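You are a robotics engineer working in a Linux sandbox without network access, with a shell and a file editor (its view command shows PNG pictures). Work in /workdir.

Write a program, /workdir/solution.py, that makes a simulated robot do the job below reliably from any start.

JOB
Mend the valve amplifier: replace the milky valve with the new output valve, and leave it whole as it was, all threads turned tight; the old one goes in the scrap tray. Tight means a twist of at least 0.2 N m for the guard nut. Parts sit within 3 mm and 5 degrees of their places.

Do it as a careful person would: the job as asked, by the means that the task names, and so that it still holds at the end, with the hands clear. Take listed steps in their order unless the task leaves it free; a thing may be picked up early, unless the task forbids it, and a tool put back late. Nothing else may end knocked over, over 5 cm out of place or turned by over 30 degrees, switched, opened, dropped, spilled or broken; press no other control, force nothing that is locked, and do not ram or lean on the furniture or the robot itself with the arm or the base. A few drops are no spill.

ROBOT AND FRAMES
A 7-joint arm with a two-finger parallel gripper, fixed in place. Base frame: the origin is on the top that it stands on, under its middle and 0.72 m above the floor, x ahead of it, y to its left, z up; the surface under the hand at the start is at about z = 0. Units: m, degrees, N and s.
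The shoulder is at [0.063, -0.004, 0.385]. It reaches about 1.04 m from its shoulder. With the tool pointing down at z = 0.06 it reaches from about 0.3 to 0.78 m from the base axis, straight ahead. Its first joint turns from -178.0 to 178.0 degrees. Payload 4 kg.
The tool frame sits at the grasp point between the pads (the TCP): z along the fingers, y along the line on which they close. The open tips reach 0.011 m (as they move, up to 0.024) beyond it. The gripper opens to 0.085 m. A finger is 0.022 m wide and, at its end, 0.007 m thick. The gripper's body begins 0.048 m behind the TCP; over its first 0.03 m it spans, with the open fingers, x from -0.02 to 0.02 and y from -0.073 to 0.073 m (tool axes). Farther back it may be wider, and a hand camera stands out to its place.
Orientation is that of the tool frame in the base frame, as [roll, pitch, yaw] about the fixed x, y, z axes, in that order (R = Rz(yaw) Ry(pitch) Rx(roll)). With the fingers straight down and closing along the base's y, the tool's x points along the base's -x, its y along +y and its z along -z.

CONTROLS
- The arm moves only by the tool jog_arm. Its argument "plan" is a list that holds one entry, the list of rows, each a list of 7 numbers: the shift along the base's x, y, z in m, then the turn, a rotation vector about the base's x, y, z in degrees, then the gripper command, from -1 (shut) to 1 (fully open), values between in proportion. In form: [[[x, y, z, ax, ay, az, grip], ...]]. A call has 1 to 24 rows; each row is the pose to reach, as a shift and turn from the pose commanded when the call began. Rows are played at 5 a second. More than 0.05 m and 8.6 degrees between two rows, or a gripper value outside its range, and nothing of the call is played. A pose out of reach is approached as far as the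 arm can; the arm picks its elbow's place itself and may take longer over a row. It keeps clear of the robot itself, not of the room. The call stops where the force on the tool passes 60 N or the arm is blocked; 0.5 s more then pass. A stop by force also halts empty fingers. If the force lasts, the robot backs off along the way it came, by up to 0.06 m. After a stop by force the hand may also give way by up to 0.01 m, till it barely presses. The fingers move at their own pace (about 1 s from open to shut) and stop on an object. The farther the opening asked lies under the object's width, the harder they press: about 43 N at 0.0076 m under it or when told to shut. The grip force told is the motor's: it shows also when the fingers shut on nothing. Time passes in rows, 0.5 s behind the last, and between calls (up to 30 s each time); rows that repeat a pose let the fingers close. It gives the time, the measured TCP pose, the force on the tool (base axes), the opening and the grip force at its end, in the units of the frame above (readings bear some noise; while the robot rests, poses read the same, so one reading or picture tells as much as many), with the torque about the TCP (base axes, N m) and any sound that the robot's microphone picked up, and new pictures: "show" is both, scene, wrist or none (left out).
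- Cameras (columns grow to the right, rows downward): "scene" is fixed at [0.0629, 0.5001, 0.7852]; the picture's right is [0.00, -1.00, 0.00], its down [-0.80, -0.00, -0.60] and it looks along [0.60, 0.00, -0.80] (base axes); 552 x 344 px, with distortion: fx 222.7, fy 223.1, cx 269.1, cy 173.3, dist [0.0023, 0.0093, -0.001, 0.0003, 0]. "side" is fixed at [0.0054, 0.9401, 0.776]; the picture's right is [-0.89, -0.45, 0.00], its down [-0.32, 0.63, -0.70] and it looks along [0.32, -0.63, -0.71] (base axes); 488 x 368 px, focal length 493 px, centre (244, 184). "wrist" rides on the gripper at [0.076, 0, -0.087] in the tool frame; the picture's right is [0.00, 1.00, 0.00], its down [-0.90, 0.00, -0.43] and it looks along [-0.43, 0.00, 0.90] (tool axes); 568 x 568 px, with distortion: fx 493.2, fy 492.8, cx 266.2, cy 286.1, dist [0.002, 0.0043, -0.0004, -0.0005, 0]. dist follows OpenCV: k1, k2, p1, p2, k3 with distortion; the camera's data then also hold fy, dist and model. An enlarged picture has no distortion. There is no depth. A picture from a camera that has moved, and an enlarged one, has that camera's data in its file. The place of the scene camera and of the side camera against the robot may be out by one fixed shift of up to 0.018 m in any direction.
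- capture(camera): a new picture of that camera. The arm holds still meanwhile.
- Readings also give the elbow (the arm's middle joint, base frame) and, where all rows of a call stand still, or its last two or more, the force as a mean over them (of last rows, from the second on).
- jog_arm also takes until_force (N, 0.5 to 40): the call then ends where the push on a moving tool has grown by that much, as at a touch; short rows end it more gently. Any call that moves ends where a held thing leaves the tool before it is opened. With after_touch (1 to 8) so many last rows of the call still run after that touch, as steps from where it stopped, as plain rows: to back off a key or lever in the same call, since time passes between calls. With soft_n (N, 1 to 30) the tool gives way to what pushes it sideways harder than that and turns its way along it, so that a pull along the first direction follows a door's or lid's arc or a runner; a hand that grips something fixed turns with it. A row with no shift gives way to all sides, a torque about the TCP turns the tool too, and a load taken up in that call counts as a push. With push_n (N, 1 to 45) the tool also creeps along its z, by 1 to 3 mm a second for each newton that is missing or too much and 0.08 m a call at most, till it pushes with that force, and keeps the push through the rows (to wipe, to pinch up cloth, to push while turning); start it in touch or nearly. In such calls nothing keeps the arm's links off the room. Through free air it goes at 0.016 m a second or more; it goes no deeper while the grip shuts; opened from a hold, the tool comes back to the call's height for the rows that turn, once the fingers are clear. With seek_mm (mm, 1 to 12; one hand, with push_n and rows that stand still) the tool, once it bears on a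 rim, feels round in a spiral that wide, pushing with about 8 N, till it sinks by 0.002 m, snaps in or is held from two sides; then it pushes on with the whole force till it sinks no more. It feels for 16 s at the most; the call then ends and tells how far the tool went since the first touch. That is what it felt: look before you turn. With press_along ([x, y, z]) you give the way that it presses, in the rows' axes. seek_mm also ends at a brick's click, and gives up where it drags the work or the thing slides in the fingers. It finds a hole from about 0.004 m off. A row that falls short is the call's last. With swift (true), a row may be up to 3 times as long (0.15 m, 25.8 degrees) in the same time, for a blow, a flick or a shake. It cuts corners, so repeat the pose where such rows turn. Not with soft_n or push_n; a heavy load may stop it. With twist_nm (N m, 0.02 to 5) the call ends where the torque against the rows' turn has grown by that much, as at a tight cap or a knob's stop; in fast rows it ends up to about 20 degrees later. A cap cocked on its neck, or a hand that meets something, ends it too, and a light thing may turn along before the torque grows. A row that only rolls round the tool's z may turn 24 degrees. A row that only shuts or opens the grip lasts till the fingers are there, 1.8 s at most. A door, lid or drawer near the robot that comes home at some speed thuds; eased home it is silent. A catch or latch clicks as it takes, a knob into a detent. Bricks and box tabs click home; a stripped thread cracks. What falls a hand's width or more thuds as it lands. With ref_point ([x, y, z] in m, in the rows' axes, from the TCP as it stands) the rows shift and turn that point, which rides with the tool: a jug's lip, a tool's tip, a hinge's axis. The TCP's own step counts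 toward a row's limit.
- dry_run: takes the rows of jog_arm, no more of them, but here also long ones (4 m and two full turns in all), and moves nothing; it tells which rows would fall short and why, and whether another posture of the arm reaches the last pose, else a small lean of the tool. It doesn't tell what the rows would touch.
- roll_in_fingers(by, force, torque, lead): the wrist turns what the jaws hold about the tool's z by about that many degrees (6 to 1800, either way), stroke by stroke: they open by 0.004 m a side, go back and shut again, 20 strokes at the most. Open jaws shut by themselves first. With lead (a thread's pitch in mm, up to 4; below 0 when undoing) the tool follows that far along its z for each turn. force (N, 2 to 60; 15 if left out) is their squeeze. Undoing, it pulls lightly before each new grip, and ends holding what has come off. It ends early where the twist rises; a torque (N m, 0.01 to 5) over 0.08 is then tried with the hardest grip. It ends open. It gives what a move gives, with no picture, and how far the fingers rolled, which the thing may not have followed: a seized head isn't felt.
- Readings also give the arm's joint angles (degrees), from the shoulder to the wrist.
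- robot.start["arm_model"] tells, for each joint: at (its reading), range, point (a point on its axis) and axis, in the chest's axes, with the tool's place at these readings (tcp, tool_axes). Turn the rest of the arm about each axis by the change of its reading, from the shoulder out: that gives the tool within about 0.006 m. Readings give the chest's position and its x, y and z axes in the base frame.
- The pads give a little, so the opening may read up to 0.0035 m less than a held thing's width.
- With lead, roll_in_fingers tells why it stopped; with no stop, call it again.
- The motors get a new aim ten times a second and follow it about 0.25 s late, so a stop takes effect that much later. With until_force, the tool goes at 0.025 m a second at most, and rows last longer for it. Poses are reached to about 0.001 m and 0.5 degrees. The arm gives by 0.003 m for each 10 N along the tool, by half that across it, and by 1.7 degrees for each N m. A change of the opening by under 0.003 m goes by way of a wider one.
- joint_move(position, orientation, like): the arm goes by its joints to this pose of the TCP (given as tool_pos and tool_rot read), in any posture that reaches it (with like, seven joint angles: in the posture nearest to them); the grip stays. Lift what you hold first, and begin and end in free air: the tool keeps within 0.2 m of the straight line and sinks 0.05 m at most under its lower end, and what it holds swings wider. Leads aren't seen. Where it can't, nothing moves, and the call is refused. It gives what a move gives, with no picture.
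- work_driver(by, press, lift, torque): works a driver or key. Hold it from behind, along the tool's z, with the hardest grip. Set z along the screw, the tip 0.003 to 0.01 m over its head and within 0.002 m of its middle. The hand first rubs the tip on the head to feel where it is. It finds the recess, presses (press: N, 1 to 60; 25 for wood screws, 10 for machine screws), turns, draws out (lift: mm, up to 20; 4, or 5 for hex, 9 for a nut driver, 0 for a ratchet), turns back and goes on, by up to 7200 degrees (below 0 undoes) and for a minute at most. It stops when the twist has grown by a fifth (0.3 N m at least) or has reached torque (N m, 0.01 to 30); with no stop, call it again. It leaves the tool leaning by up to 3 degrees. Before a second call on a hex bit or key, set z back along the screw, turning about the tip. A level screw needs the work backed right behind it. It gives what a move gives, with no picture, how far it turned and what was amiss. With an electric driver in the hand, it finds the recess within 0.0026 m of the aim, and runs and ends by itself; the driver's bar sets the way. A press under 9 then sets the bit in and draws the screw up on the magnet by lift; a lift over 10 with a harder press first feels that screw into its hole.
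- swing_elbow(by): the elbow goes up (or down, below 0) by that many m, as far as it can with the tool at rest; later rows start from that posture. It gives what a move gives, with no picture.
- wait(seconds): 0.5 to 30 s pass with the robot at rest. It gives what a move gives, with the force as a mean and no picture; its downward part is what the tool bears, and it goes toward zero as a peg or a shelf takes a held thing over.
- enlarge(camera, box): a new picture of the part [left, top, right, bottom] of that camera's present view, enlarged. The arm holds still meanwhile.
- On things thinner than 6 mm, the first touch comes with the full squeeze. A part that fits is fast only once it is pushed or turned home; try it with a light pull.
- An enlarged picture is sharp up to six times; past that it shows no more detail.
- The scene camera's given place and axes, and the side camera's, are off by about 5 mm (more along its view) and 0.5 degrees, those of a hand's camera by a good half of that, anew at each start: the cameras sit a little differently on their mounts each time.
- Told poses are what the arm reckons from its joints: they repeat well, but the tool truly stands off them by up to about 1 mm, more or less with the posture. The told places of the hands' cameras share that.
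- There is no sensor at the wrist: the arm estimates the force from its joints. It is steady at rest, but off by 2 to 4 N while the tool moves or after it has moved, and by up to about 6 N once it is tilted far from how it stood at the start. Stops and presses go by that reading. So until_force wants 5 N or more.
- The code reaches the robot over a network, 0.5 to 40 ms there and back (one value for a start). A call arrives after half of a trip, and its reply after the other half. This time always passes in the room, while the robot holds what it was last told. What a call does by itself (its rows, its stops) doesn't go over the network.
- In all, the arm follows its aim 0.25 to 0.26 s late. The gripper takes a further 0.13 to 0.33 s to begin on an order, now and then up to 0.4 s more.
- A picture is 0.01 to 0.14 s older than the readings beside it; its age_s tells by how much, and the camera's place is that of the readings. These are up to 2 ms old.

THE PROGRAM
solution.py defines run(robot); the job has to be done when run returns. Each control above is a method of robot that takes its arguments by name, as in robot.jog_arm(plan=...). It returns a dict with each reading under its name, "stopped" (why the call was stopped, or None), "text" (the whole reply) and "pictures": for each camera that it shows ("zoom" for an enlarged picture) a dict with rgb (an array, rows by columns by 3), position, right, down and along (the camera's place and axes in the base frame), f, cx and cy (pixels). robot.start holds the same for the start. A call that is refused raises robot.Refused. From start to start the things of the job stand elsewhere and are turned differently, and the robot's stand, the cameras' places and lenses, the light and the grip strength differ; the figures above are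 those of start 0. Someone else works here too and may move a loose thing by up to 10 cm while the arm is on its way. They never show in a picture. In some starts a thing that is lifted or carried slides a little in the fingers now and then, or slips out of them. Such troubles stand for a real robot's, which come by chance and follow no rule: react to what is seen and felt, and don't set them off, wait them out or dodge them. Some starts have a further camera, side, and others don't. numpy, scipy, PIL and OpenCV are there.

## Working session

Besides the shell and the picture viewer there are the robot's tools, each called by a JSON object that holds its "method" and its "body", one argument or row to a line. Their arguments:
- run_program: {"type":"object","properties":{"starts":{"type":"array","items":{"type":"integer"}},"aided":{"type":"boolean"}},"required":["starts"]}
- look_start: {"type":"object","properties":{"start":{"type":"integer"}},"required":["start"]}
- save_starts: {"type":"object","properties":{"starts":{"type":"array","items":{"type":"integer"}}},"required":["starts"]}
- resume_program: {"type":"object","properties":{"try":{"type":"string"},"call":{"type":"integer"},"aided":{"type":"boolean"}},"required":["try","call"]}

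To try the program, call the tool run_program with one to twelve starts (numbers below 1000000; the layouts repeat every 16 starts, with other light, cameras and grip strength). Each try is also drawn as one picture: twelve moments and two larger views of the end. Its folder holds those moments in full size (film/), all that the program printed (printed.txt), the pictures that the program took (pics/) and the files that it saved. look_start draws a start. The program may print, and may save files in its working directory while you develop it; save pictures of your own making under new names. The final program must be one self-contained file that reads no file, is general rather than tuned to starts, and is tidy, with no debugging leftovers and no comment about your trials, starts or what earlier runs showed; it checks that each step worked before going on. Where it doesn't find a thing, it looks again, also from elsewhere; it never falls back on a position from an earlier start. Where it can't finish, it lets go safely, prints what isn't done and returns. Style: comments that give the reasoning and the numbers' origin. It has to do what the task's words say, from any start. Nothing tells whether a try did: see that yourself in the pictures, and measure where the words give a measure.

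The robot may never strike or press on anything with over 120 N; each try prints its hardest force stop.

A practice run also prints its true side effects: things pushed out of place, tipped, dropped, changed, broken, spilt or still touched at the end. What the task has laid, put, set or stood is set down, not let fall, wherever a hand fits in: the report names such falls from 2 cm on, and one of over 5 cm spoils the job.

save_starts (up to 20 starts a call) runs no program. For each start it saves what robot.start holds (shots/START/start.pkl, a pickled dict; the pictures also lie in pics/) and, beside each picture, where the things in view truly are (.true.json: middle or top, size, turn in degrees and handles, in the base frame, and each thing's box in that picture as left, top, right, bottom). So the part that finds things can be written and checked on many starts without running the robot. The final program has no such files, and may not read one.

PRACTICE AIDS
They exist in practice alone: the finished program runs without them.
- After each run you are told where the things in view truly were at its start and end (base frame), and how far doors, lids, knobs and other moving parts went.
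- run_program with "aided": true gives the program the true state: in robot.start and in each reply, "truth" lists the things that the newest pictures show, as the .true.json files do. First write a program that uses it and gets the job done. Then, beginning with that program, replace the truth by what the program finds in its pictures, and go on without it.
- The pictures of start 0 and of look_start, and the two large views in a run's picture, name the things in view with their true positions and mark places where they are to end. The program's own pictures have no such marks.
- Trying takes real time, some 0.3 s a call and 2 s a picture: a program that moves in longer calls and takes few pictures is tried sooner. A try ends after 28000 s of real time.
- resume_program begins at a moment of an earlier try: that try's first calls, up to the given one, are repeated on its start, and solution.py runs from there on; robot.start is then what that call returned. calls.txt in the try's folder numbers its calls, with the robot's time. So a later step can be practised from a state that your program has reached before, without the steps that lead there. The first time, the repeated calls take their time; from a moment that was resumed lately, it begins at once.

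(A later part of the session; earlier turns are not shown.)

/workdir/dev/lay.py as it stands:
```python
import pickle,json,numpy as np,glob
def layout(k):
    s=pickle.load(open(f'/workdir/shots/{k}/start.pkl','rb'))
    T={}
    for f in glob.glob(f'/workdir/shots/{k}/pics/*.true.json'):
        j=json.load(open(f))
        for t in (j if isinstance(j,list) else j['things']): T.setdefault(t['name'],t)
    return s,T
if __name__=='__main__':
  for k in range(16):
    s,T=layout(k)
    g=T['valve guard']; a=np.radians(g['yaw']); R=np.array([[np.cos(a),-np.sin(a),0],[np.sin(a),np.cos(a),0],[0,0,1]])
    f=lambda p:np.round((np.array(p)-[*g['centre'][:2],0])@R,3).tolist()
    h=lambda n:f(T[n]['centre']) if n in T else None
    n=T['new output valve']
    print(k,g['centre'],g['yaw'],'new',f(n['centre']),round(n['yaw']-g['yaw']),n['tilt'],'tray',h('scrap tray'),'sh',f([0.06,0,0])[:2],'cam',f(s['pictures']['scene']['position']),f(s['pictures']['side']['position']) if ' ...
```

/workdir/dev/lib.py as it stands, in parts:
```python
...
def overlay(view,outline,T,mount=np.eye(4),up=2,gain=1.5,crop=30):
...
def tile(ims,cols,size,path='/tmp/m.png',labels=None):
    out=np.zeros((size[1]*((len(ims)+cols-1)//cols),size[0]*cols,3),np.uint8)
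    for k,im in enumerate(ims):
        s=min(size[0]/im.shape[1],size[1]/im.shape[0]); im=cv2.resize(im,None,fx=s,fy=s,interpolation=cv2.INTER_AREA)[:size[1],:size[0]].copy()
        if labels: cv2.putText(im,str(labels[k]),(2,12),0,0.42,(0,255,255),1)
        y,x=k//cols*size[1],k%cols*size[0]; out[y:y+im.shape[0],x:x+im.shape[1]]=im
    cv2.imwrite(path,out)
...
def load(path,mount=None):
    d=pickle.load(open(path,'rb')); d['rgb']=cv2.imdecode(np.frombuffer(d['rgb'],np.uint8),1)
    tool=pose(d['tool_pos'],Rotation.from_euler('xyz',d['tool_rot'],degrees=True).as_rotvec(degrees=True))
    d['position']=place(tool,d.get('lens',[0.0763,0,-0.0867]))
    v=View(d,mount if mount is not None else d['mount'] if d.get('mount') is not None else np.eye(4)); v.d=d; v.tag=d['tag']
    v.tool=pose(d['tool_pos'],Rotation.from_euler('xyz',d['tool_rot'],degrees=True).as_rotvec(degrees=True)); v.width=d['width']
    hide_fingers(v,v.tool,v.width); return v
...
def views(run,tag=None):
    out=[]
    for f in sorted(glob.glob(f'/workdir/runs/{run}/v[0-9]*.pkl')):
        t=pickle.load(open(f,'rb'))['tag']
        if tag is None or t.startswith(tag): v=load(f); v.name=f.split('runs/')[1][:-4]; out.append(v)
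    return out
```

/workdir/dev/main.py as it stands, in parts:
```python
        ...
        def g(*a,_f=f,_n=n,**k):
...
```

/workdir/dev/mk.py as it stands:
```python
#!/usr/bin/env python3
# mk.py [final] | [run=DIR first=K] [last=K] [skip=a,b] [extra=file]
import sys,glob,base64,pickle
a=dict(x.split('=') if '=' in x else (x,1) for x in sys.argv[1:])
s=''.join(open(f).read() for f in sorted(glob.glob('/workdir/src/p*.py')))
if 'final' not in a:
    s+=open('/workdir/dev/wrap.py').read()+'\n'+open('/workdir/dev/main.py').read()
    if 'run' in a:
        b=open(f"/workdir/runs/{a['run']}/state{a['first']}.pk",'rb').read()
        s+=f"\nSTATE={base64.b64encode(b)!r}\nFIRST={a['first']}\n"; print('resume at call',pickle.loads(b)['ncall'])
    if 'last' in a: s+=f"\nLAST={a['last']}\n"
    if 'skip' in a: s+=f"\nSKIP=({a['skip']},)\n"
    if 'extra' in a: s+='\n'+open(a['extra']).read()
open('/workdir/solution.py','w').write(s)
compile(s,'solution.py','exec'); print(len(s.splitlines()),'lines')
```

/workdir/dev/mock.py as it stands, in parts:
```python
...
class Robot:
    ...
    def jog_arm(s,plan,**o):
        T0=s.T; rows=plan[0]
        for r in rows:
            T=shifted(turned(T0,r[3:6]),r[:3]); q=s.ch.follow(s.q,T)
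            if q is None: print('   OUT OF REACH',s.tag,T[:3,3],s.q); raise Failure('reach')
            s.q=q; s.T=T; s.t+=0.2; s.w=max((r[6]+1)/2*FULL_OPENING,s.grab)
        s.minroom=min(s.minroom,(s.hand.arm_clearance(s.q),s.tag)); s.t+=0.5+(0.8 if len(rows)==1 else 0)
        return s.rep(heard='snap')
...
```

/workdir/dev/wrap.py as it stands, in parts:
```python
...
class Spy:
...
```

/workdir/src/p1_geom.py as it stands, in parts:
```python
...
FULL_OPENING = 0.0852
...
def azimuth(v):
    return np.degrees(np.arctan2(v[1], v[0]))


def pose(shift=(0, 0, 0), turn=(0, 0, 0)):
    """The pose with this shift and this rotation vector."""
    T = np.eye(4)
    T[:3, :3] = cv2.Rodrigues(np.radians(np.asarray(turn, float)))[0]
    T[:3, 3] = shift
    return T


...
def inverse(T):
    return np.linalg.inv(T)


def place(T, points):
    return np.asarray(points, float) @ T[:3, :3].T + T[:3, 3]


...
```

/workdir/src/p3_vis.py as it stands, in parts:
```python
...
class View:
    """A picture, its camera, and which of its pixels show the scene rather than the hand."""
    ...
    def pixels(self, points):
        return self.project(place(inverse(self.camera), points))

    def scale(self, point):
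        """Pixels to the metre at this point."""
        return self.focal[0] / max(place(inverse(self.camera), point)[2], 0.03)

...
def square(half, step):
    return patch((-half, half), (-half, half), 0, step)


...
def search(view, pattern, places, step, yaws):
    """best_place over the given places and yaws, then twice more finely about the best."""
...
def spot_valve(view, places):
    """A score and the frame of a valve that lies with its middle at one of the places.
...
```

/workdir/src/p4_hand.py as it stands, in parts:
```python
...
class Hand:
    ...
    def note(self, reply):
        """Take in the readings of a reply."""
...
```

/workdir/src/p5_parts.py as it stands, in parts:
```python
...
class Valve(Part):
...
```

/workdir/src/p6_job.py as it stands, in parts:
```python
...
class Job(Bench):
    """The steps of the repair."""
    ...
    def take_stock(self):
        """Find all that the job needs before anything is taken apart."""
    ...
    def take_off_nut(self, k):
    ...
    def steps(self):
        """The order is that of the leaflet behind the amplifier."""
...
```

View /workdir/runs/029_start27/film.png

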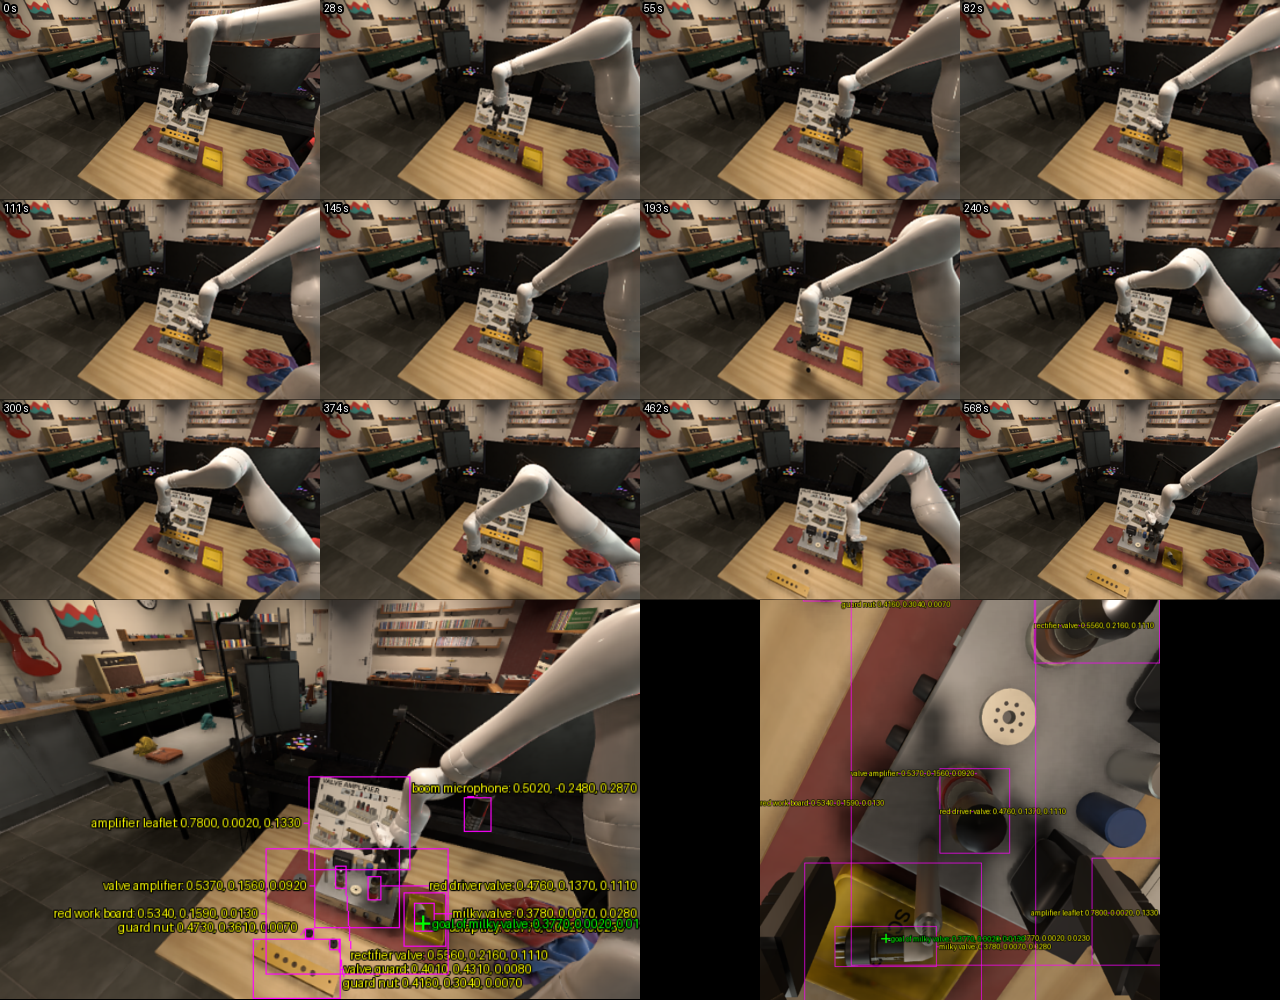

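```bash
cd /workdir && sed -n 1,37p runs/029_start27/log.txt | cut -c1-210; ls runs/029_start27/film runs/029_start27/pics | head -30; cat > /tmp/t3.py <<'E'
exec(open('/workdir/dev/lib.py').read())
V=[v for v in views('029_start27') if int(v.name[-3:])<30]
ims=[np.clip(v.rgb[...,::-1]*1.3,0,255).astype(np.uint8) for v in V]
tile(ims,3,(420,420),labels=[v.name[-4:]+' '+v.tag for v in V])
E
python3 /tmp/t3.py
```

```text
# ===== 0 find the amplifier and the new valve call 0
# > locate_amplifier
1 joint t9 {like: [14,14,-20,89,4,73,106]} | [430.7,215.7,418.3] [175.2,0.6,140.5] F [-2.8,-0.9,-0.3] Mz 0.09 w 0.0851 0.1 [14,14,-19,89,4,73,107] 
2 joint t11 {like: [15,14,-13,93,2,64,72]} | [459.2,200.7,399.8] [171.1,-4.5,100.7] F [-2.6,0.7,-1.6] Mz 0.01 w 0.0851 0.0 [15,13,-12,94,1,64,73] 
3 joint t14 {like: [16,13,-7,98,-1,54,38]} | [488.7,178.8,385.8] [172.3,-13.2,60.4] F [-3.6,0.5,0.7] Mz 0.04 w 0.0851 0.1 [17,13,-5,98,-1,54,38] 
4 joint t16 {like: [16,12,0,103,-4,45,4]} | [517.3,149.4,376.9] [-178.1,-20.8,18.3] F [0.0,-0.7,-1.2] Mz 0.04 w 0.0851 0.0 [18,12,2,103,-4,45,5] 
5 jog_a t17 {n: 1,end: [0.0,0.0,0.0,0.0,0.0,0.0,85]} | [517.1,149.5,377.0] [-178.1,-20.8,18.4] F [-0.17,-0.97,-1.35] Mz 0.06 w 0.0851 0.1 [18,12,2,103,-4,45,5] 
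6 capture locate_amplifier
7 joint t20 {like: [18,22,1,95,-2,52,-29]} | [526.7,158.4,325.1] [-173.3,-8.2,-13.3] F [-2.1,-0.7,-0.1] Mz 0.19 w 0.0851 0.0 [19,22,2,96,-3,52,-28] 
8 joint t22 {like: [19,32,0,88,0,60,-64]} | [529.2,163.4,270.4] [179.9,0.0,-44.9] F [-1.6,0.3,0.0] Mz 0.07 w 0.0851 0.0 [20,32,2,88,-1,60,-63] 
9 capture locate_amplifier
10 joint t25 {like: [21,33,1,87,-1,60,-20]} | [529.7,177.8,271.3] [179.9,0.0,0.1] F [-2.2,-2.3,-1.3] Mz -0.11 w 0.0851 0.1 [20,33,-1,87,1,60,-21] 
11 joint t28 {like: [22,34,0,86,0,61,23]} | [529.1,191.4,271.0] [179.7,0.1,45.1] F [0.3,-0.7,-0.7] Mz 0.0 w 0.0851 0.1 [22,34,-1,86,1,60,22] 
12 capture locate_amplifier
13 joint t31 {like: [23,32,0,89,0,59,67]} | [514.6,191.8,271.2] [179.7,0.1,90.4] F [-2.8,-1.5,-0.8] Mz 0.02 w 0.0851 0.1 [21,32,-3,89,2,59,66] 
14 joint t34 {like: [23,31,0,91,0,58,112]} | [501.0,191.5,270.6] [179.8,0.1,135.1] F [-1.6,-0.7,-0.2] Mz 0.01 w 0.0851 0.0 [22,31,-3,92,2,58,110] 
15 capture locate_amplifier
# > find new valve
16 joint t38 {like: [24,36,-2,87,2,50,73]} | [556.9,233.0,245.3] [173.2,-1.4,99.3] F [-2.2,-0.1,0.4] Mz -0.06 w 0.0851 0.1 [25,36,0,87,1,50,73] 
17 joint t40 {like: [27,42,-1,82,2,42,35]} | [607.0,278.2,221.4] [171.0,-10.2,64.9] F [-2.4,-3.9,-1.9] Mz 0.16 w 0.0851 0.1 [26,42,-2,82,3,42,34] 
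18 joint t43 {like: [29,47,0,78,3,34,-3]} | [651.8,325.3,199.2] [178.4,-20.4,29.1] F [-3.3,-0.1,0.2] Mz 0.01 w 0.0851 0.1 [30,47,0,78,3,35,-3] 
19 jog_a t44 {n: 1,end: [0.0,0.0,0.0,0.0,0.0,0.0,85]} | [651.8,325.3,199.5] [178.4,-20.4,29.1] F [-2.84,-0.07,0.67] Mz -0.02 w 0.0851 0.0 [30,47,0,78,3,35,-3] 
20 capture find
# spot new valve 0.44 61 
# spot new valve 0.85 1865 
21 joint t48 {like: [44,24,0,99,0,37,0]} | [448.4,377.8,310.1] [-179.8,-20.4,44.1] F [-1.5,-3.7,-1.1] Mz 0.14 w 0.0851 0.1 [43,24,-1,99,0,37,0] 
22 jog_a t49 {n: 1,end: [0.0,0.0,0.0,0.0,0.0,0.0,85]} | [448.9,377.8,309.9] [-179.7,-20.4,44.0] F [-1.04,-2.63,-1.34] Mz 0.13 w 0.0851 0.0 [43,24,-1,99,0,37,0] 
23 capture 
# ===== 1 take off the first nut call 23
24 jog_a t50 {n: 1,end: [0.0,0.0,0.0,0.0,0.0,0.0,36]} | [448.9,377.8,309.8] [-179.7,-20.4,44.0] F [-1.0,-1.55,-1.39] Mz 0.1 w 0.0358 0.0 [43,24,-1,99,0,37,0] 
25 joint t53 {like: [15,25,0,111,0,44,0]} | [441.8,101.7,233.4] [180.0,-0.3,15.0] F [-1.2,1.2,-2.1] Mz 0.1 w 0.0358 0.0 [16,24,1,111,-1,44,1] 
26 jog_a t55 {n: 8,end: [0.0,0.0,0.0,-0.0,-0.0,-90.0,36]} | [441.7,102.7,233.5] [179.9,0.1,-75.0] F [0.3,-1.5,-2.3] Mz -0.09 w 0.0358 0.0 [33,26,24,112,-14,46,-75] 
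27 jog_a t58 {until_force: 7,n: 14,end: [0.0,0.0,-40.0,0.0,0.0,0.0,36]} | [441.9,102.1,192.9] [179.9,0.1,-75.1] F [-0.9,-3.0,-1.1] Mz 0.07 w 0.0358 0.0 [31,30,22,114,-18,39,-73] 
# feel short -0.6
28 jog_a t59 {n: 1,end: [0.0,0.0,0.0,0.0,0.0,0.0,0]} | [442.2,102.3,194.3] [179.9,0.1,-75.0] F [-0.84,-2.67,-1.48] Mz -0.01 w 0.0253 43.1 [31,30,22,114,-17,39,-73] 
29 jog_a t63 {n: 15,end: [0.0,0.0,0.5,0.0,0.0,180.0,0]} | [441.9,102.8,194.6] [179.8,0.1,105.2] F [0.5,0.8,-0.2] Mz -0.09 w 0.0243 42.7 [-5,32,-28,113,23,40,68] heard: crash
30 jog_a t64 {n: 1,end: [0.0,0.0,0.0,0.0,0.0,0.0,36]} | [441.4,102.3,194.0] [179.8,0.1,105.1] F [0.05,0.13,0.23] Mz -0.09 w 0.0358 0.1 [-5,32,-28,113,23,40,68] 
runs/029_start27/film:
00_0s.png
01_28s.png
02_55s.png
03_82s.png
04_111s.png
05_145s.png
06_193s.png
07_240s.png
08_300s.png
09_374s.png
10_462s.png
11_568s.png

runs/029_start27/pics:
000_scene.json
000_scene.png
000_side.json
000_side.png
000_wrist.json
000_wrist.png
008_wrist.json
008_wrist.png
012_wrist.json
012_wrist.png
016_wrist.json
016_wrist.png
020_wrist.json
020_wrist.png
026_wrist.json
```

View /tmp/m.png

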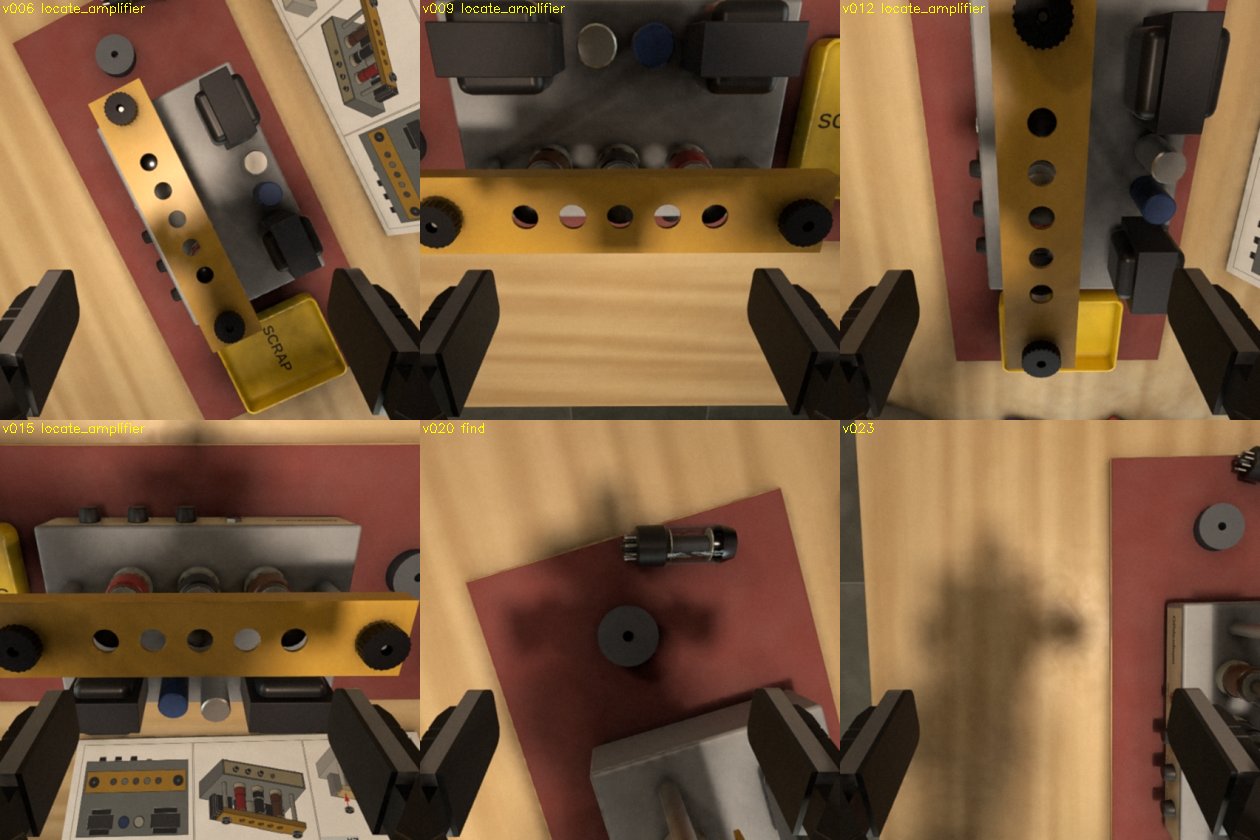

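```bash
cd /workdir && cat > /tmp/t3.py <<'E'
exec(open('/workdir/dev/lib.py').read())
A=pose((0.516,0.177,0),-135*Z)
v=load('runs/029_start27/v020.pkl')
s,T=spot_valve(v,place(A,(-0.267,0.063,0.0245))+square(0.04,0.005))
print(s,place(inverse(A),place(T,Valve.middle)),azimuth((inverse(A)@T)[:3,2]))
print('start',place(inverse(A),(0.749,0.321,0.025)))
ims=[];labs=[]
for f in ('000_scene','000_side','000_wrist'):
    j=json.load(open(f'runs/029_start27/pics/{f}.json')); j['rgb']=cv2.imread(f'runs/029_start27/pics/{f}.png')[...,::-1]
    w=View(j); p=w.pixels(np.array([0.749,0.321,0.025])).astype(int); r=int(0.08*w.scale(np.array([0.749,0.321,0.025])))
    print(f,p,r)
    im=cv2.resize(np.ascontiguousarray(j['rgb'][max(p[1]-r,0):p[1]+r,max(p[0]-r,0):p[0]+r,::-1]),(320,320),interpolation=cv2.INTER_CUBIC) if 0<p[0]<j['rgb'].shape[1] and 0<p[1]<j['rgb'].shape[0] else np.zeros((9,9,3),np.uint8); ims.append(im); labs.append(f)
v=load('runs/029_start27/v023.pkl'); im=overlay(v,valve_outline,T,up=3,crop=25); ims.append(im); labs.append('v023 with v020 pose')
for f in ('00_0s','01_28s','02_55s','03_82s'):
    im=cv2.imread(f'runs/029_start27/film/{f}.png'); h,w=im.shape[:2]
    ims.append(cv2.resize(im[int(h*.55):int(h*.8),int(w*.36):int(w*.52)],(320,320),interpolation=cv2.INTER_CUBIC)); labs.append(f)
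tile(ims,4,(320,320),labels=labs)
E
python3 /tmp/t3.py
```

```text
0.8442125476670654 [-0.27  0.06  0.02] 75.0
start [-0.27  0.06  0.03]
000_scene [250 229] 17
000_side [151 283] 35
000_wrist [342 415] 62
```

View /tmp/m.png

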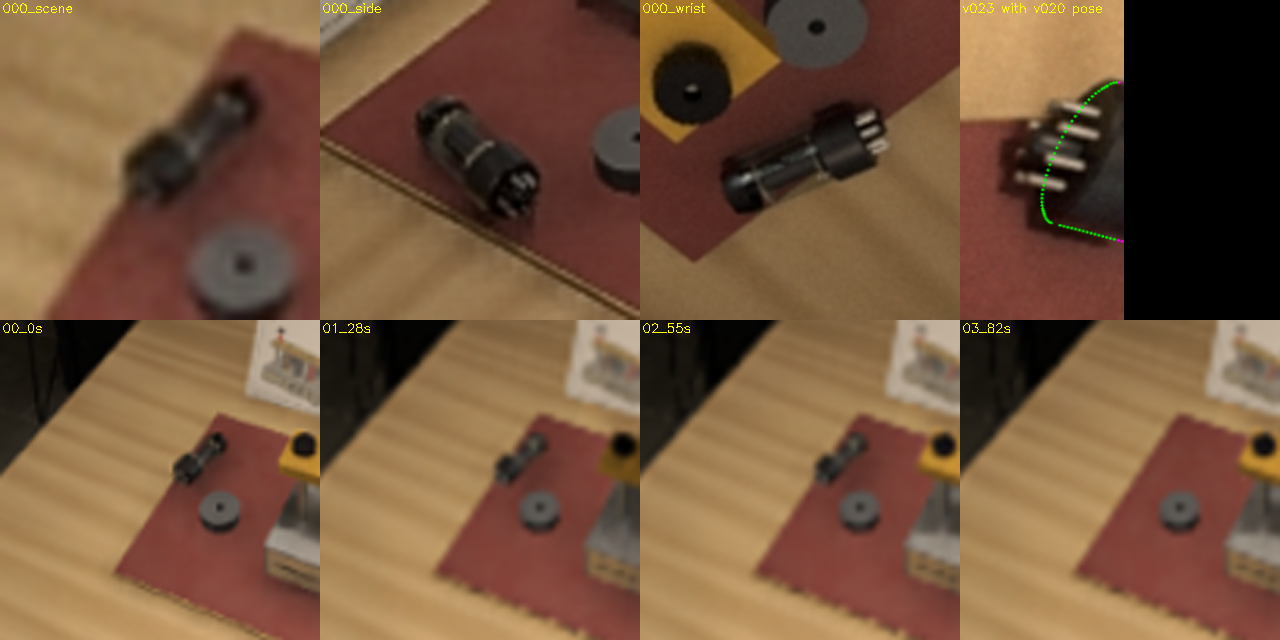

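```bash
cd /workdir && cat > /tmp/t4.py <<'E'
exec(open('/workdir/dev/lib.py').read())
import os,re
for r in sorted(glob.glob('runs/02[49]_start*')):
    st=lambda k:pickle.load(open(f'{r}/state{k}.pk','rb'))
    a=st(1); A=a['amp']; P=a['new']['pose']; c=place(inverse(A),place(P,Valve.middle)); 
    log=open(r+'/log.txt').read(); part=log[log.index('===== 7'):]
    s=re.findall(r'# sight new valve (.*)',part)[:2]
    print(r[5:],(c[:2]*1000).round(),round(azimuth((inverse(A)@P)[:3,2])),[x.replace('array','').replace(' ','')[:44] for x in s])
E
python3 /tmp/t4.py; ls runs | head -60 | tr '\n' ' '
```

```text
024_start16 [-244.   92.] 28 ["(([-33.6,-18.75,0.,0.,0.,8.33]),'')"]
024_start17 [-247.   76.] -151 ["(([-24.92,10.22,0.,0.,0.,0.56]),'')", "(([-7.15,1.17,0.,0.,0.,-5.]),'')"]
024_start18 [-241.   93.] 134 ["(([-4.68,-1.42,0.,0.,0.,1.11]),'')", "(([1.,-1.13,0.,0.,-0.,-0.57]),'')"]
024_start19 [-192.  -96.] 136 ['None', "(([0.52,-0.86,0.,0.,0.,1.11]),'')"]
024_start20 [-209.  -67.] -49 ["(([1.22,1.11,0.,0.,0.,0.]),'')"]
024_start21 [-233.   37.] 40 ['None', 'None']
024_start22 [-279.  -32.] -10 ["(([-1.67,-0.67,0.,0.,0.,0.]),'')"]
024_start23 [-246.   63.] -105 ["(([-7.8,-20.54,0.,0.,0.,-5.56]),'')", "(([-3.42,-1.97,0.,0.,0.,-1.11]),'')"]
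029_start24 [-238.   68.] -81 ["(([0.11,0.44,0.,0.,0.,0.]),'')"]
029_start25 [-225.  -84.] 158 ["(([2.38,1.21,0.,0.,0.,2.22]),'')"]
029_start26 [-252.  -51.] -142 ["(([-1.33,4.82,0.,0.,0.,0.56]),'')", "(([-2.99,-0.17,-0.,-0.,0.,1.05]),'')"]
029_start27 [-266.   64.] 76 ['None']
029_start28 [-193.  -57.] 28 ["(([0.28,0.24,0.,0.,0.,1.11]),'')", "(([6.47,-4.21,-0.,-0.,0.,-1.44]),'')"]
029_start29 [-258.   59.] 30 ["(([0.56,-0.78,0.,0.,0.,-0.]),'')"]
029_start30 [-193.  106.] -109 ['None', "(([1.91,0.87,0.,0.,0.,1.11]),'')"]
029_start31 [-163.    8.] -87 ["(([0.56,1.67,0.,0.,0.,0.]),'')"]
002_start10 003_start0 004_start0 005_start0 006_start0 007_start0 008_start0 009_start0 009_start13 009_start2 009_start6 010_start0 010_start2 010_start6 011_start0 012_start0 013_start0 013_start4 014_start0 015_start0 016_start1 016_start10 016_start11 016_start12 016_start2 016_start3 016_start4 016_start5 016_start6 016_start7 016_start8 016_start9 017_start0 018_start1 018_start15 018_start4 018_start6 019_start1 019_start2 019_start3 019_start4 019_start5 019_start7 019_start8 019_start9 020_start1 020_start2 020_start5 020_start9 021_start0 021_start3 021_start4 021_start8 022_start0 022_start10 022_start3 022_start8 023_start0 024_start16 024_start17 
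```

```bash
cd /workdir && cat > dev/e40.py <<'E'
# practice only: when does the new valve move?
def run(robot):
    r=Spy(robot); r.note=lambda *a:print('#',*a,file=r.log,flush=True)
    job=Job(r); hand=r.hand=job.hand; r.mount=lambda:hand.mount
    job.take_stock()
    last={}
    def watch(tag):
        T=robot.capture(camera='scene')['truth']; out=[]
        for n in ('new output valve','red work board','valve amplifier'):
            t=[t for t in T if t['name']==n]
            if t:
                c=np.array(t[0]['centre'])*1000
                if n in last and np.abs(c-last[n]).max()>0.05: out.append(n[:3]+str(np.round(c-last[n],1).tolist()))
                last[n]=c
        r.note('watch',tag,out)
        if out: print(r.n,'t%.0f'%r.t,tag,*out)
    watch('0'); robot.wait(seconds=20); watch('wait')
    old=hand.play; n=[0]
    def play(steps,**o):
        out=old(steps,**o); s,t,w=steps[-1]
        watch('z%.0f turn%.0f w%.0f'%(s[2]*1000,t[2],w*1000)); n[0]+=1
        if n[0]>16: raise KeyError
        return out
    hand.play=play
    try: job.take_off_nut(0)
    except KeyError: pass
E
python3 dev/mk.py extra=dev/e40.py
```

```text
1981 lines
```

{"method": "run_program", "body": {
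  "starts": [27,19,30],
  "aided": true
}}

```text
start 27: the program ran to its end; ended at 113 s after 61 calls; force stops 0; side effects: mend output broken; mend nut1 is still touched; picture: runs/030_start27/film.png
truly, at the start (base frame, m): valve guard middle [0.516, 0.177, 0.158], turned -135.0 degrees; rectifier valve middle [0.556, 0.216, 0.111], turned -135.0 degrees; new output valve middle [0.749, 0.321, 0.025], turned 31.0 degrees; red driver valve middle [0.477, 0.137, 0.111], turned -135.0 degrees; guard nut middle [0.59, 0.251, 0.172], turned -135.0 degrees; guard nut middle [0.442, 0.102, 0.172], turned -135.0 degrees; milky valve middle [0.516, 0.177, 0.111], turned -135.0 degrees; scrap tray inside top [0.377, 0.002, 0.013], turned -135.0 degrees; valve amplifier middle [0.537, 0.156, 0.092], turned -135.0 degrees
truly, at the end (base frame, m): valve guard middle [0.516, 0.177, 0.159], turned -135.0 degrees; rectifier valve middle [0.556, 0.216, 0.111], turned -135.0 degrees; new output valve middle [-0.583, 6.138, -60.74], turned 172.0 degrees; red driver valve middle [0.477, 0.137, 0.111], turned -135.0 degrees; guard nut middle [0.59, 0.251, 0.172], turned -135.0 degrees; guard nut middle [0.442, 0.102, 0.174], turned -141.0 degrees; milky valve middle [0.516, 0.177, 0.111], turned -135.0 degrees; scrap tray inside top [0.377, 0.002, 0.013], turned -135.0 degrees; valve amplifier middle [0.537, 0.156, 0.092], turned -135.0 degrees; scrap tray middle [0.377, 0.002, 0.023], turned -135.0 degrees; red work board middle [0.534, 0.159, 0.013], turned -135.0 degrees; amplifier leaflet middle [0.78, 0.002, 0.133], turned -134.0 degrees; boom microphone middle [0.502, -0.248, 0.287], turned 45.0 degrees
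28 t80 z0 turn0 w0 new[18.0, 10.0, -1.0]
29 t83 z0 turn180 w0 new[-1350.0, 5807.0, -60764.0]

start 19: the program ran to its end; ended at 117 s after 63 calls; force stops 0; side effects: mend nut1 is still touched; picture: runs/030_start19/film.png
truly, at the start (base frame, m): valve guard middle [0.552, 0.141, 0.158], turned -135.0 degrees; rectifier valve middle [0.591, 0.181, 0.111], turned -135.0 degrees; new output valve middle [0.623, 0.345, 0.025], turned 91.0 degrees; red driver valve middle [0.512, 0.102, 0.111], turned -135.0 degrees; guard nut middle [0.626, 0.216, 0.172], turned -135.0 degrees; guard nut middle [0.477, 0.067, 0.172], turned -135.0 degrees; milky valve middle [0.552, 0.141, 0.111], turned -135.0 degrees; scrap tray inside top [0.412, -0.033, 0.013], turned -135.0 degrees; boom microphone middle [0.537, -0.283, 0.287], turned 45.0 degrees; scrap tray middle [0.412, -0.033, 0.023], turned -135.0 degrees; stage towel middle [0.282, -0.351, 0.026], its own corners [[0.349, -0.379, 0.003], [0.224, -0.441, 0.007], [0.191, -0.394, 0.035], [0.344, -0.222, 0.005]], 25% lying open; valve amplifier middle [0.572, 0.121, 0.092], turned -135.0 degrees
truly, at the end (base frame, m): valve guard middle [0.552, 0.141, 0.159], turned -135.0 degrees; rectifier valve middle [0.591, 0.181, 0.111], turned -135.0 degrees; new output valve middle [0.624, 0.313, 0.025], turned -81.0 degrees; red driver valve middle [0.512, 0.102, 0.111], turned -135.0 degrees; guard nut middle [0.626, 0.215, 0.172], turned -135.0 degrees; guard nut middle [0.477, 0.067, 0.174], turned -134.0 degrees; milky valve middle [0.552, 0.141, 0.111], turned -135.0 degrees; scrap tray inside top [0.412, -0.033, 0.013], turned -135.0 degrees; valve amplifier middle [0.572, 0.121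, 0.092], turned -135.0 degrees; scrap tray middle [0.412, -0.033, 0.023], turned -135.0 degrees; red work board middle [0.569, 0.124, 0.013], turned -135.0 degrees; boom microphone middle [0.537, -0.283, 0.287], turned 45.0 degrees; amplifier leaflet middle [0.862, -0.009, 0.133], turned -139.0 degrees
30 t84 z0 turn0 w0 new[0.0, -18.0, 0.0]
31 t87 z0 turn180 w0 new[1.0, -14.0, 0.0]

start 30: the program ran to its end; ended at 114 s after 61 calls; force stops 0; side effects: mend nut1 is still touched; picture: runs/030_start30/film.png
truly, at the start (base frame, m): valve guard middle [0.481, 0.071, 0.158], turned -135.0 degrees; rectifier valve middle [0.52, 0.11, 0.111], turned -135.0 degrees; new output valve middle [0.691, 0.135, 0.025], turned -155.0 degrees; red driver valve middle [0.441, 0.031, 0.111], turned -135.0 degrees; guard nut middle [0.555, 0.145, 0.172], turned -135.0 degrees; guard nut middle [0.407, -0.004, 0.172], turned -135.0 degrees; milky valve middle [0.481, 0.071, 0.111], turned -135.0 degrees; scrap tray inside top [0.342, -0.104, 0.013], turned -135.0 degrees
truly, at the end (base frame, m): valve guard middle [0.481, 0.071, 0.159], turned -135.0 degrees; rectifier valve middle [0.52, 0.11, 0.111], turned -135.0 degrees; new output valve middle [0.661, 0.123, 0.025], turned 18.0 degrees; red driver valve middle [0.441, 0.031, 0.111], turned -135.0 degrees; guard nut middle [0.555, 0.145, 0.172], turned -135.0 degrees; guard nut middle [0.407, -0.004, 0.174], turned -135.0 degrees; milky valve middle [0.481, 0.071, 0.111], turned -135.0 degrees; scrap tray inside top [0.341, -0.104, 0.013], turned -135.0 degrees; valve amplifier middle [0.501, 0.05, 0.092], turned -135.0 degrees; scrap tray middle [0.341, -0.104, 0.023], turned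 -135.0 degrees; red work board middle [0.498, 0.053, 0.013], turned -135.0 degrees; boom microphone middle [0.467, -0.354, 0.287], turned 45.0 degrees; amplifier leaflet middle [0.785, -0.073, 0.133], turned -128.0 degrees
28 t80 z0 turn0 w0 new[-20.0, -8.0, 0.0]
29 t83 z0 turn180 w0 new[-10.0, -4.0, 0.0] red[-1.0, 0.0, 0.0]
```

```bash
cd /workdir && for s in 27 19 30; do grep -nE "watch|^(2[5-9]|3[0-2]) " runs/030_start$s/log.txt | head -14 | cut -c1-190 | tail -8; sed -n 28,38p runs/030_start$s/calls.txt | cut -c1-110; done
```

```text
31:27 jog_a t78 {until_force: 7,n: 14,end: [0.0,0.0,-40.0,0.0,0.0,0.0,36]} | [442.3,101.5,193.3] [179.9,0.1,-75.0] F [-1.5,0.4,-0.5] Mz 0.1 w 0.0358 0.1 [30,30,22,114,-17,39,-73] 
32:# watch z-40 turn0 w36 []
33:28 jog_a t80 {n: 1,end: [0.0,0.0,0.0,0.0,0.0,0.0,0]} | [442.3,101.6,193.5] [179.9,0.1,-75.0] F [-1.35,0.1,-0.1] Mz 0.08 w 0.0253 42.5 [30,30,22,114,-17,39,-73] 
34:# watch z0 turn0 w0 ['new[18.0, 10.0, -1.0]']
35:29 jog_a t83 {n: 15,end: [0.0,0.0,0.5,0.0,0.0,180.0,0]} | [441.8,102.6,193.7] [179.7,-0.1,105.3] F [-2.8,3.6,0.7] Mz -0.01 w 0.024 42.9 [-6,32,-29,113,24,40,68] heard: crash
36:# watch z0 turn180 w0 ['new[-1350.0, 5807.0, -60764.0]']
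37:30 jog_a t84 {n: 1,end: [0.0,0.0,0.0,0.0,0.0,0.0,36]} | [442.1,101.7,193.6] [-180.0,0.3,104.9] F [-1.94,1.2,-0.92] Mz 0.03 w 0.0358 0.2 [-5,33,-28,113,24,40,67] 
38:# watch z0 turn0 w36 []
28 70.7 s capture
29 72.8 s joint_move
30 75.0 s jog_arm
31 75.0 s capture
32 78.3 s jog_arm
33 78.3 s capture
34 79.6 s jog_arm
35 79.7 s capture
36 83.2 s jog_arm
37 83.2 s capture
38 84.3 s jog_arm
31:28 jog_a t79 {n: 8,end: [0.0,0.0,0.0,-0.0,-0.0,-90.0,36]} | [477.6,66.3,232.8] [180.0,0.1,-81.2] F [-0.3,-1.4,0.8] Mz -0.04 w 0.037 0.0 [25,28,24,106,-15,48,-76] 
32:# watch z0 turn-90 w36 []
33:29 jog_a t82 {until_force: 7,n: 14,end: [0.0,0.0,-40.0,0.0,0.0,0.0,36]} | [477.7,66.5,193.3] [179.9,0.2,-81.0] F [-0.7,-0.1,-0.7] Mz 0.1 w 0.037 0.1 [24,32,22,109,-18,42,-73] 
34:# watch z-40 turn0 w36 []
35:30 jog_a t84 {n: 1,end: [0.0,0.0,0.0,0.0,0.0,0.0,0]} | [477.7,66.4,193.4] [179.9,0.1,-81.0] F [-0.86,0.21,-1.06] Mz 0.0 w 0.0257 38.6 [24,32,22,109,-17,42,-73] 
36:# watch z0 turn0 w0 ['new[0.0, -18.0, 0.0]']
37:31 jog_a t87 {n: 15,end: [0.0,0.0,0.5,0.0,0.0,180.0,0]} | [477.5,67.3,193.8] [-179.8,-0.2,99.6] F [-2.3,2.9,0.7] Mz 0.03 w 0.0257 38.3 [-11,35,-29,107,23,43,69] 
38:# watch z0 turn180 w0 ['new[1.0, -14.0, 0.0]']
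28 73.0 s capture
29 74.5 s jog_arm
30 74.6 s capture
31 76.9 s joint_move
32 79.0 s jog_arm
33 79.1 s capture
34 82.4 s jog_arm
35 82.4 s capture
36 83.8 s jog_arm
37 83.8 s capture
38 87.3 s jog_arm
31:27 jog_a t78 {until_force: 7,n: 14,end: [0.0,0.0,-40.0,0.0,0.0,0.0,36]} | [406.0,-4.0,193.0] [-180.0,0.1,-90.5] F [2.2,-1.3,-0.1] Mz 0.14 w 0.0364 0.0 [14,25,20,123,-16,34,-73] 
32:# watch z-40 turn0 w36 []
33:28 jog_a t80 {n: 1,end: [0.0,0.0,0.0,0.0,0.0,0.0,0]} | [405.9,-4.0,193.1] [179.9,0.1,-90.5] F [1.91,-1.4,0.18] Mz 0.08 w 0.026 39.3 [14,25,20,123,-16,34,-73] 
34:# watch z0 turn0 w0 ['new[-20.0, -8.0, 0.0]']
35:29 jog_a t83 {n: 15,end: [0.0,0.0,0.5,0.0,0.0,180.0,0]} | [405.9,-3.2,193.4] [-179.8,0.1,89.8] F [1.5,2.7,-0.3] Mz -0.03 w 0.026 39.4 [-23,28,-29,122,24,36,66] 
36:# watch z0 turn180 w0 ['new[-10.0, -4.0, 0.0]', 'red[-1.0, 0.0, 0.0]']
37:30 jog_a t84 {n: 1,end: [0.0,0.0,0.0,0.0,0.0,0.0,36]} | [405.7,-4.0,193.6] [-179.8,0.1,89.3] F [1.71,0.28,-0.84] Mz -0.11 w 0.0356 0.0 [-23,28,-29,122,24,36,66] 
38:# watch z0 turn0 w36 []
28 70.2 s capture
29 72.9 s joint_move
30 75.0 s jog_arm
31 75.1 s capture
32 78.4 s jog_arm
33 78.4 s capture
34 79.8 s jog_arm
35 79.8 s capture
36 83.4 s jog_arm
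37 83.4 s capture
38 84.5 s jog_arm
```

```bash
cd /workdir && cat > dev/e41.py <<'E'
# practice only: close gently on the nut and watch the valve
def run(robot):
    last={}
    def watch(tag,rep):
        T=robot.capture(camera='scene')['truth']; out=[]
        for n in ('new output valve','red work board'):
            t=[t for t in T if t['name']==n]
            if t:
                c=np.array(t[0]['centre'])*1000
                if n in last and np.abs(c-last[n]).max()>0.05: out.append(n[:3]+str(np.round(c-last[n],1).tolist()))
                last[n]=c
        print(tag,rep and (rep['time'],rep['gripper_width'],rep['finger_force'],rep['ft_force']),*out)
    watch('0',None)
    for w in (0.032,0.0285,0.025,0.0215,0.018,0.0):
        watch(w,robot.jog_arm(plan=[[[0,0,0,0,0,0,2*w/FULL_OPENING-1]]]))
    watch('wait',robot.wait(seconds=3))
E
python3 dev/mk.py extra=dev/e41.py
```

```text
1971 lines
```

{"method": "resume_program", "body": {
  "try": "030_start27",
  "call": 33,
  "aided": true
}}

```text
start 27: the program ran to its end; ended at 89 s after 15 calls; force stops 0; side effects: mend output broken; mend nut1 is still touched; picture: runs/031_start27/film.png
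truly, at the start (base frame, m): valve guard middle [0.516, 0.177, 0.158], turned -135.0 degrees; rectifier valve middle [0.556, 0.216, 0.111], turned -135.0 degrees; new output valve middle [0.749, 0.321, 0.025], turned 31.0 degrees; red driver valve middle [0.477, 0.137, 0.111], turned -135.0 degrees; guard nut middle [0.59, 0.251, 0.172], turned -135.0 degrees; guard nut middle [0.442, 0.102, 0.172], turned -135.0 degrees; milky valve middle [0.516, 0.177, 0.111], turned -135.0 degrees; scrap tray inside top [0.377, 0.002, 0.013], turned -135.0 degrees; valve amplifier middle [0.537, 0.156, 0.092], turned -135.0 degrees
truly, at the end (base frame, m): valve guard middle [0.516, 0.177, 0.158], turned -135.0 degrees; rectifier valve middle [0.556, 0.216, 0.111], turned -135.0 degrees; new output valve middle [-0.583, 6.138, -60.74], turned -154.0 degrees; red driver valve middle [0.477, 0.137, 0.111], turned -135.0 degrees; guard nut middle [0.59, 0.251, 0.172], turned -135.0 degrees; guard nut middle [0.442, 0.102, 0.172], turned -135.0 degrees; milky valve middle [0.516, 0.177, 0.111], turned -135.0 degrees; scrap tray inside top [0.377, 0.002, 0.013], turned -135.0 degrees; valve amplifier middle [0.537, 0.156, 0.092], turned -135.0 degrees; scrap tray middle [0.377, 0.002, 0.023], turned -135.0 degrees; red work board middle [0.534, 0.159, 0.013], turned -135.0 degrees; amplifier leaflet middle [0.78, 0.002, 0.133], turned -134.0 degrees; boom microphone middle [0.502, -0.248, 0.287], turned 45.0 degrees
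0 None
0.032 (79.6, 0.032, 0.1, [-1.2, 0.2, -0.5])
0.0285 (80.8, 0.0282, 0.1, [-1.0, -0.1, -0.4])
0.025 (82.0, 0.0253, 0.8, [-1.0, 0.1, -0.6]) new[16.0, 9.0, 0.0]
0.0215 (83.3, 0.0253, 14.1, [-1.2, 0.2, 0.1]) new[233.0, 75.0, -11.0]
0.018 (84.4, 0.0253, 24.3, [-1.2, 0.1, -0.4]) new[-1581.0, 5733.0, -60754.0]
0.0 (85.7, 0.0253, 41.9, [-0.8, 0.1, -0.7])
wait (89.2, 0.0253, 41.6, [-0.5, 0.2, -0.9])
```

```bash
cd /workdir && cat > /tmp/t5.py <<'E'
exec(open('/workdir/dev/lib.py').read())
import re
done={}
for r in sorted(glob.glob('runs/0[12]*_start*')):
    k=int(r.split('start')[1])
    if k>15: continue
    try: log=open(r+'/log.txt').read()
    except: continue
    if 'first nut' not in log and 'second nut' not in log: continue
    s,T=layout(k); g=T['valve guard']; A=inverse(pose([*g['centre'][:2],0],g['yaw']*Z)); n=T['new output valve']; c0=np.array(n['centre'])
    m=re.search(r'===== 7 .* call (\d+)',log); end=int(m.group(1))+8 if m else 9999
    seq=[]
    for f in sorted(glob.glob(r+'/v[0-9]*.pkl')):
        i=int(f[-7:-4])
        if i<60 or i>end: continue
        d=pickle.load(open(f,'rb'))
        t=[t for t in d['truth'] or [] if t['name']=='new output valve']
        if t: seq.append(np.array(t[0]['centre'])); break
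    if seq and k not in done:
        done[k]=1; print(r[5:],(place(A,c0)*1000).round(),'axis',(n['yaw']-g['yaw']+90)%180,'tilt',n['tilt'],'moved',((place(A,seq[0])-place(A,c0))*1000).round())
E
python3 /tmp/t5.py; grep -A400 "===== 7" runs/024_start21/log.txt | grep -E "^# " | head -14 | cut -c1-120
```

```text
017_start0 [-245.   91.   25.] axis 28.0 tilt 92 moved [ 16. -28.   0.]
018_start1 [-249.   76.   25.] axis 28.0 tilt 92 moved [ 14. -30.   0.]
018_start15 [-164.    8.   25.] axis 91.0 tilt 92 moved [0. 0. 0.]
018_start6 [-279.  -34.   23.] axis 171.0 tilt 90 moved [0. 0. 0.]
021_start3 [-194.  -94.   25.] axis 136.0 tilt 92 moved [20. 21.  0.]
021_start4 [-210.  -69.   24.] axis 131.0 tilt 91 moved [0. 0. 0.]
021_start8 [-238.   67.   24.] axis 99.0 tilt 91 moved [0. 0. 0.]
022_start10 [-256.  -55.   24.] axis 39.0 tilt 91 moved [0. 0. 0.]
026_start2 [-242.   91.   24.] axis 134.0 tilt 91 moved [0. 0. 0.]
026_start7 [-247.   63.   25.] axis 74.0 tilt 92 moved [18. -5. -1.]
# ===== 7 plug in the new valve call 222
# > approach new valve
# sight new valve None
# > find new valve
# spot new valve 0.72 104 
# feel short -0.1
# feel short 0.1
# measure new valve [ 0.    0.   -0.01  0.    0.    0.  ] 
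# > park
# > set_down 
# measure new valve [11.02  1.13 -1.4   0.01  4.4  -0.  ] 
# feel short 5.5
# feel short -0.5
# feel short 0.1
```

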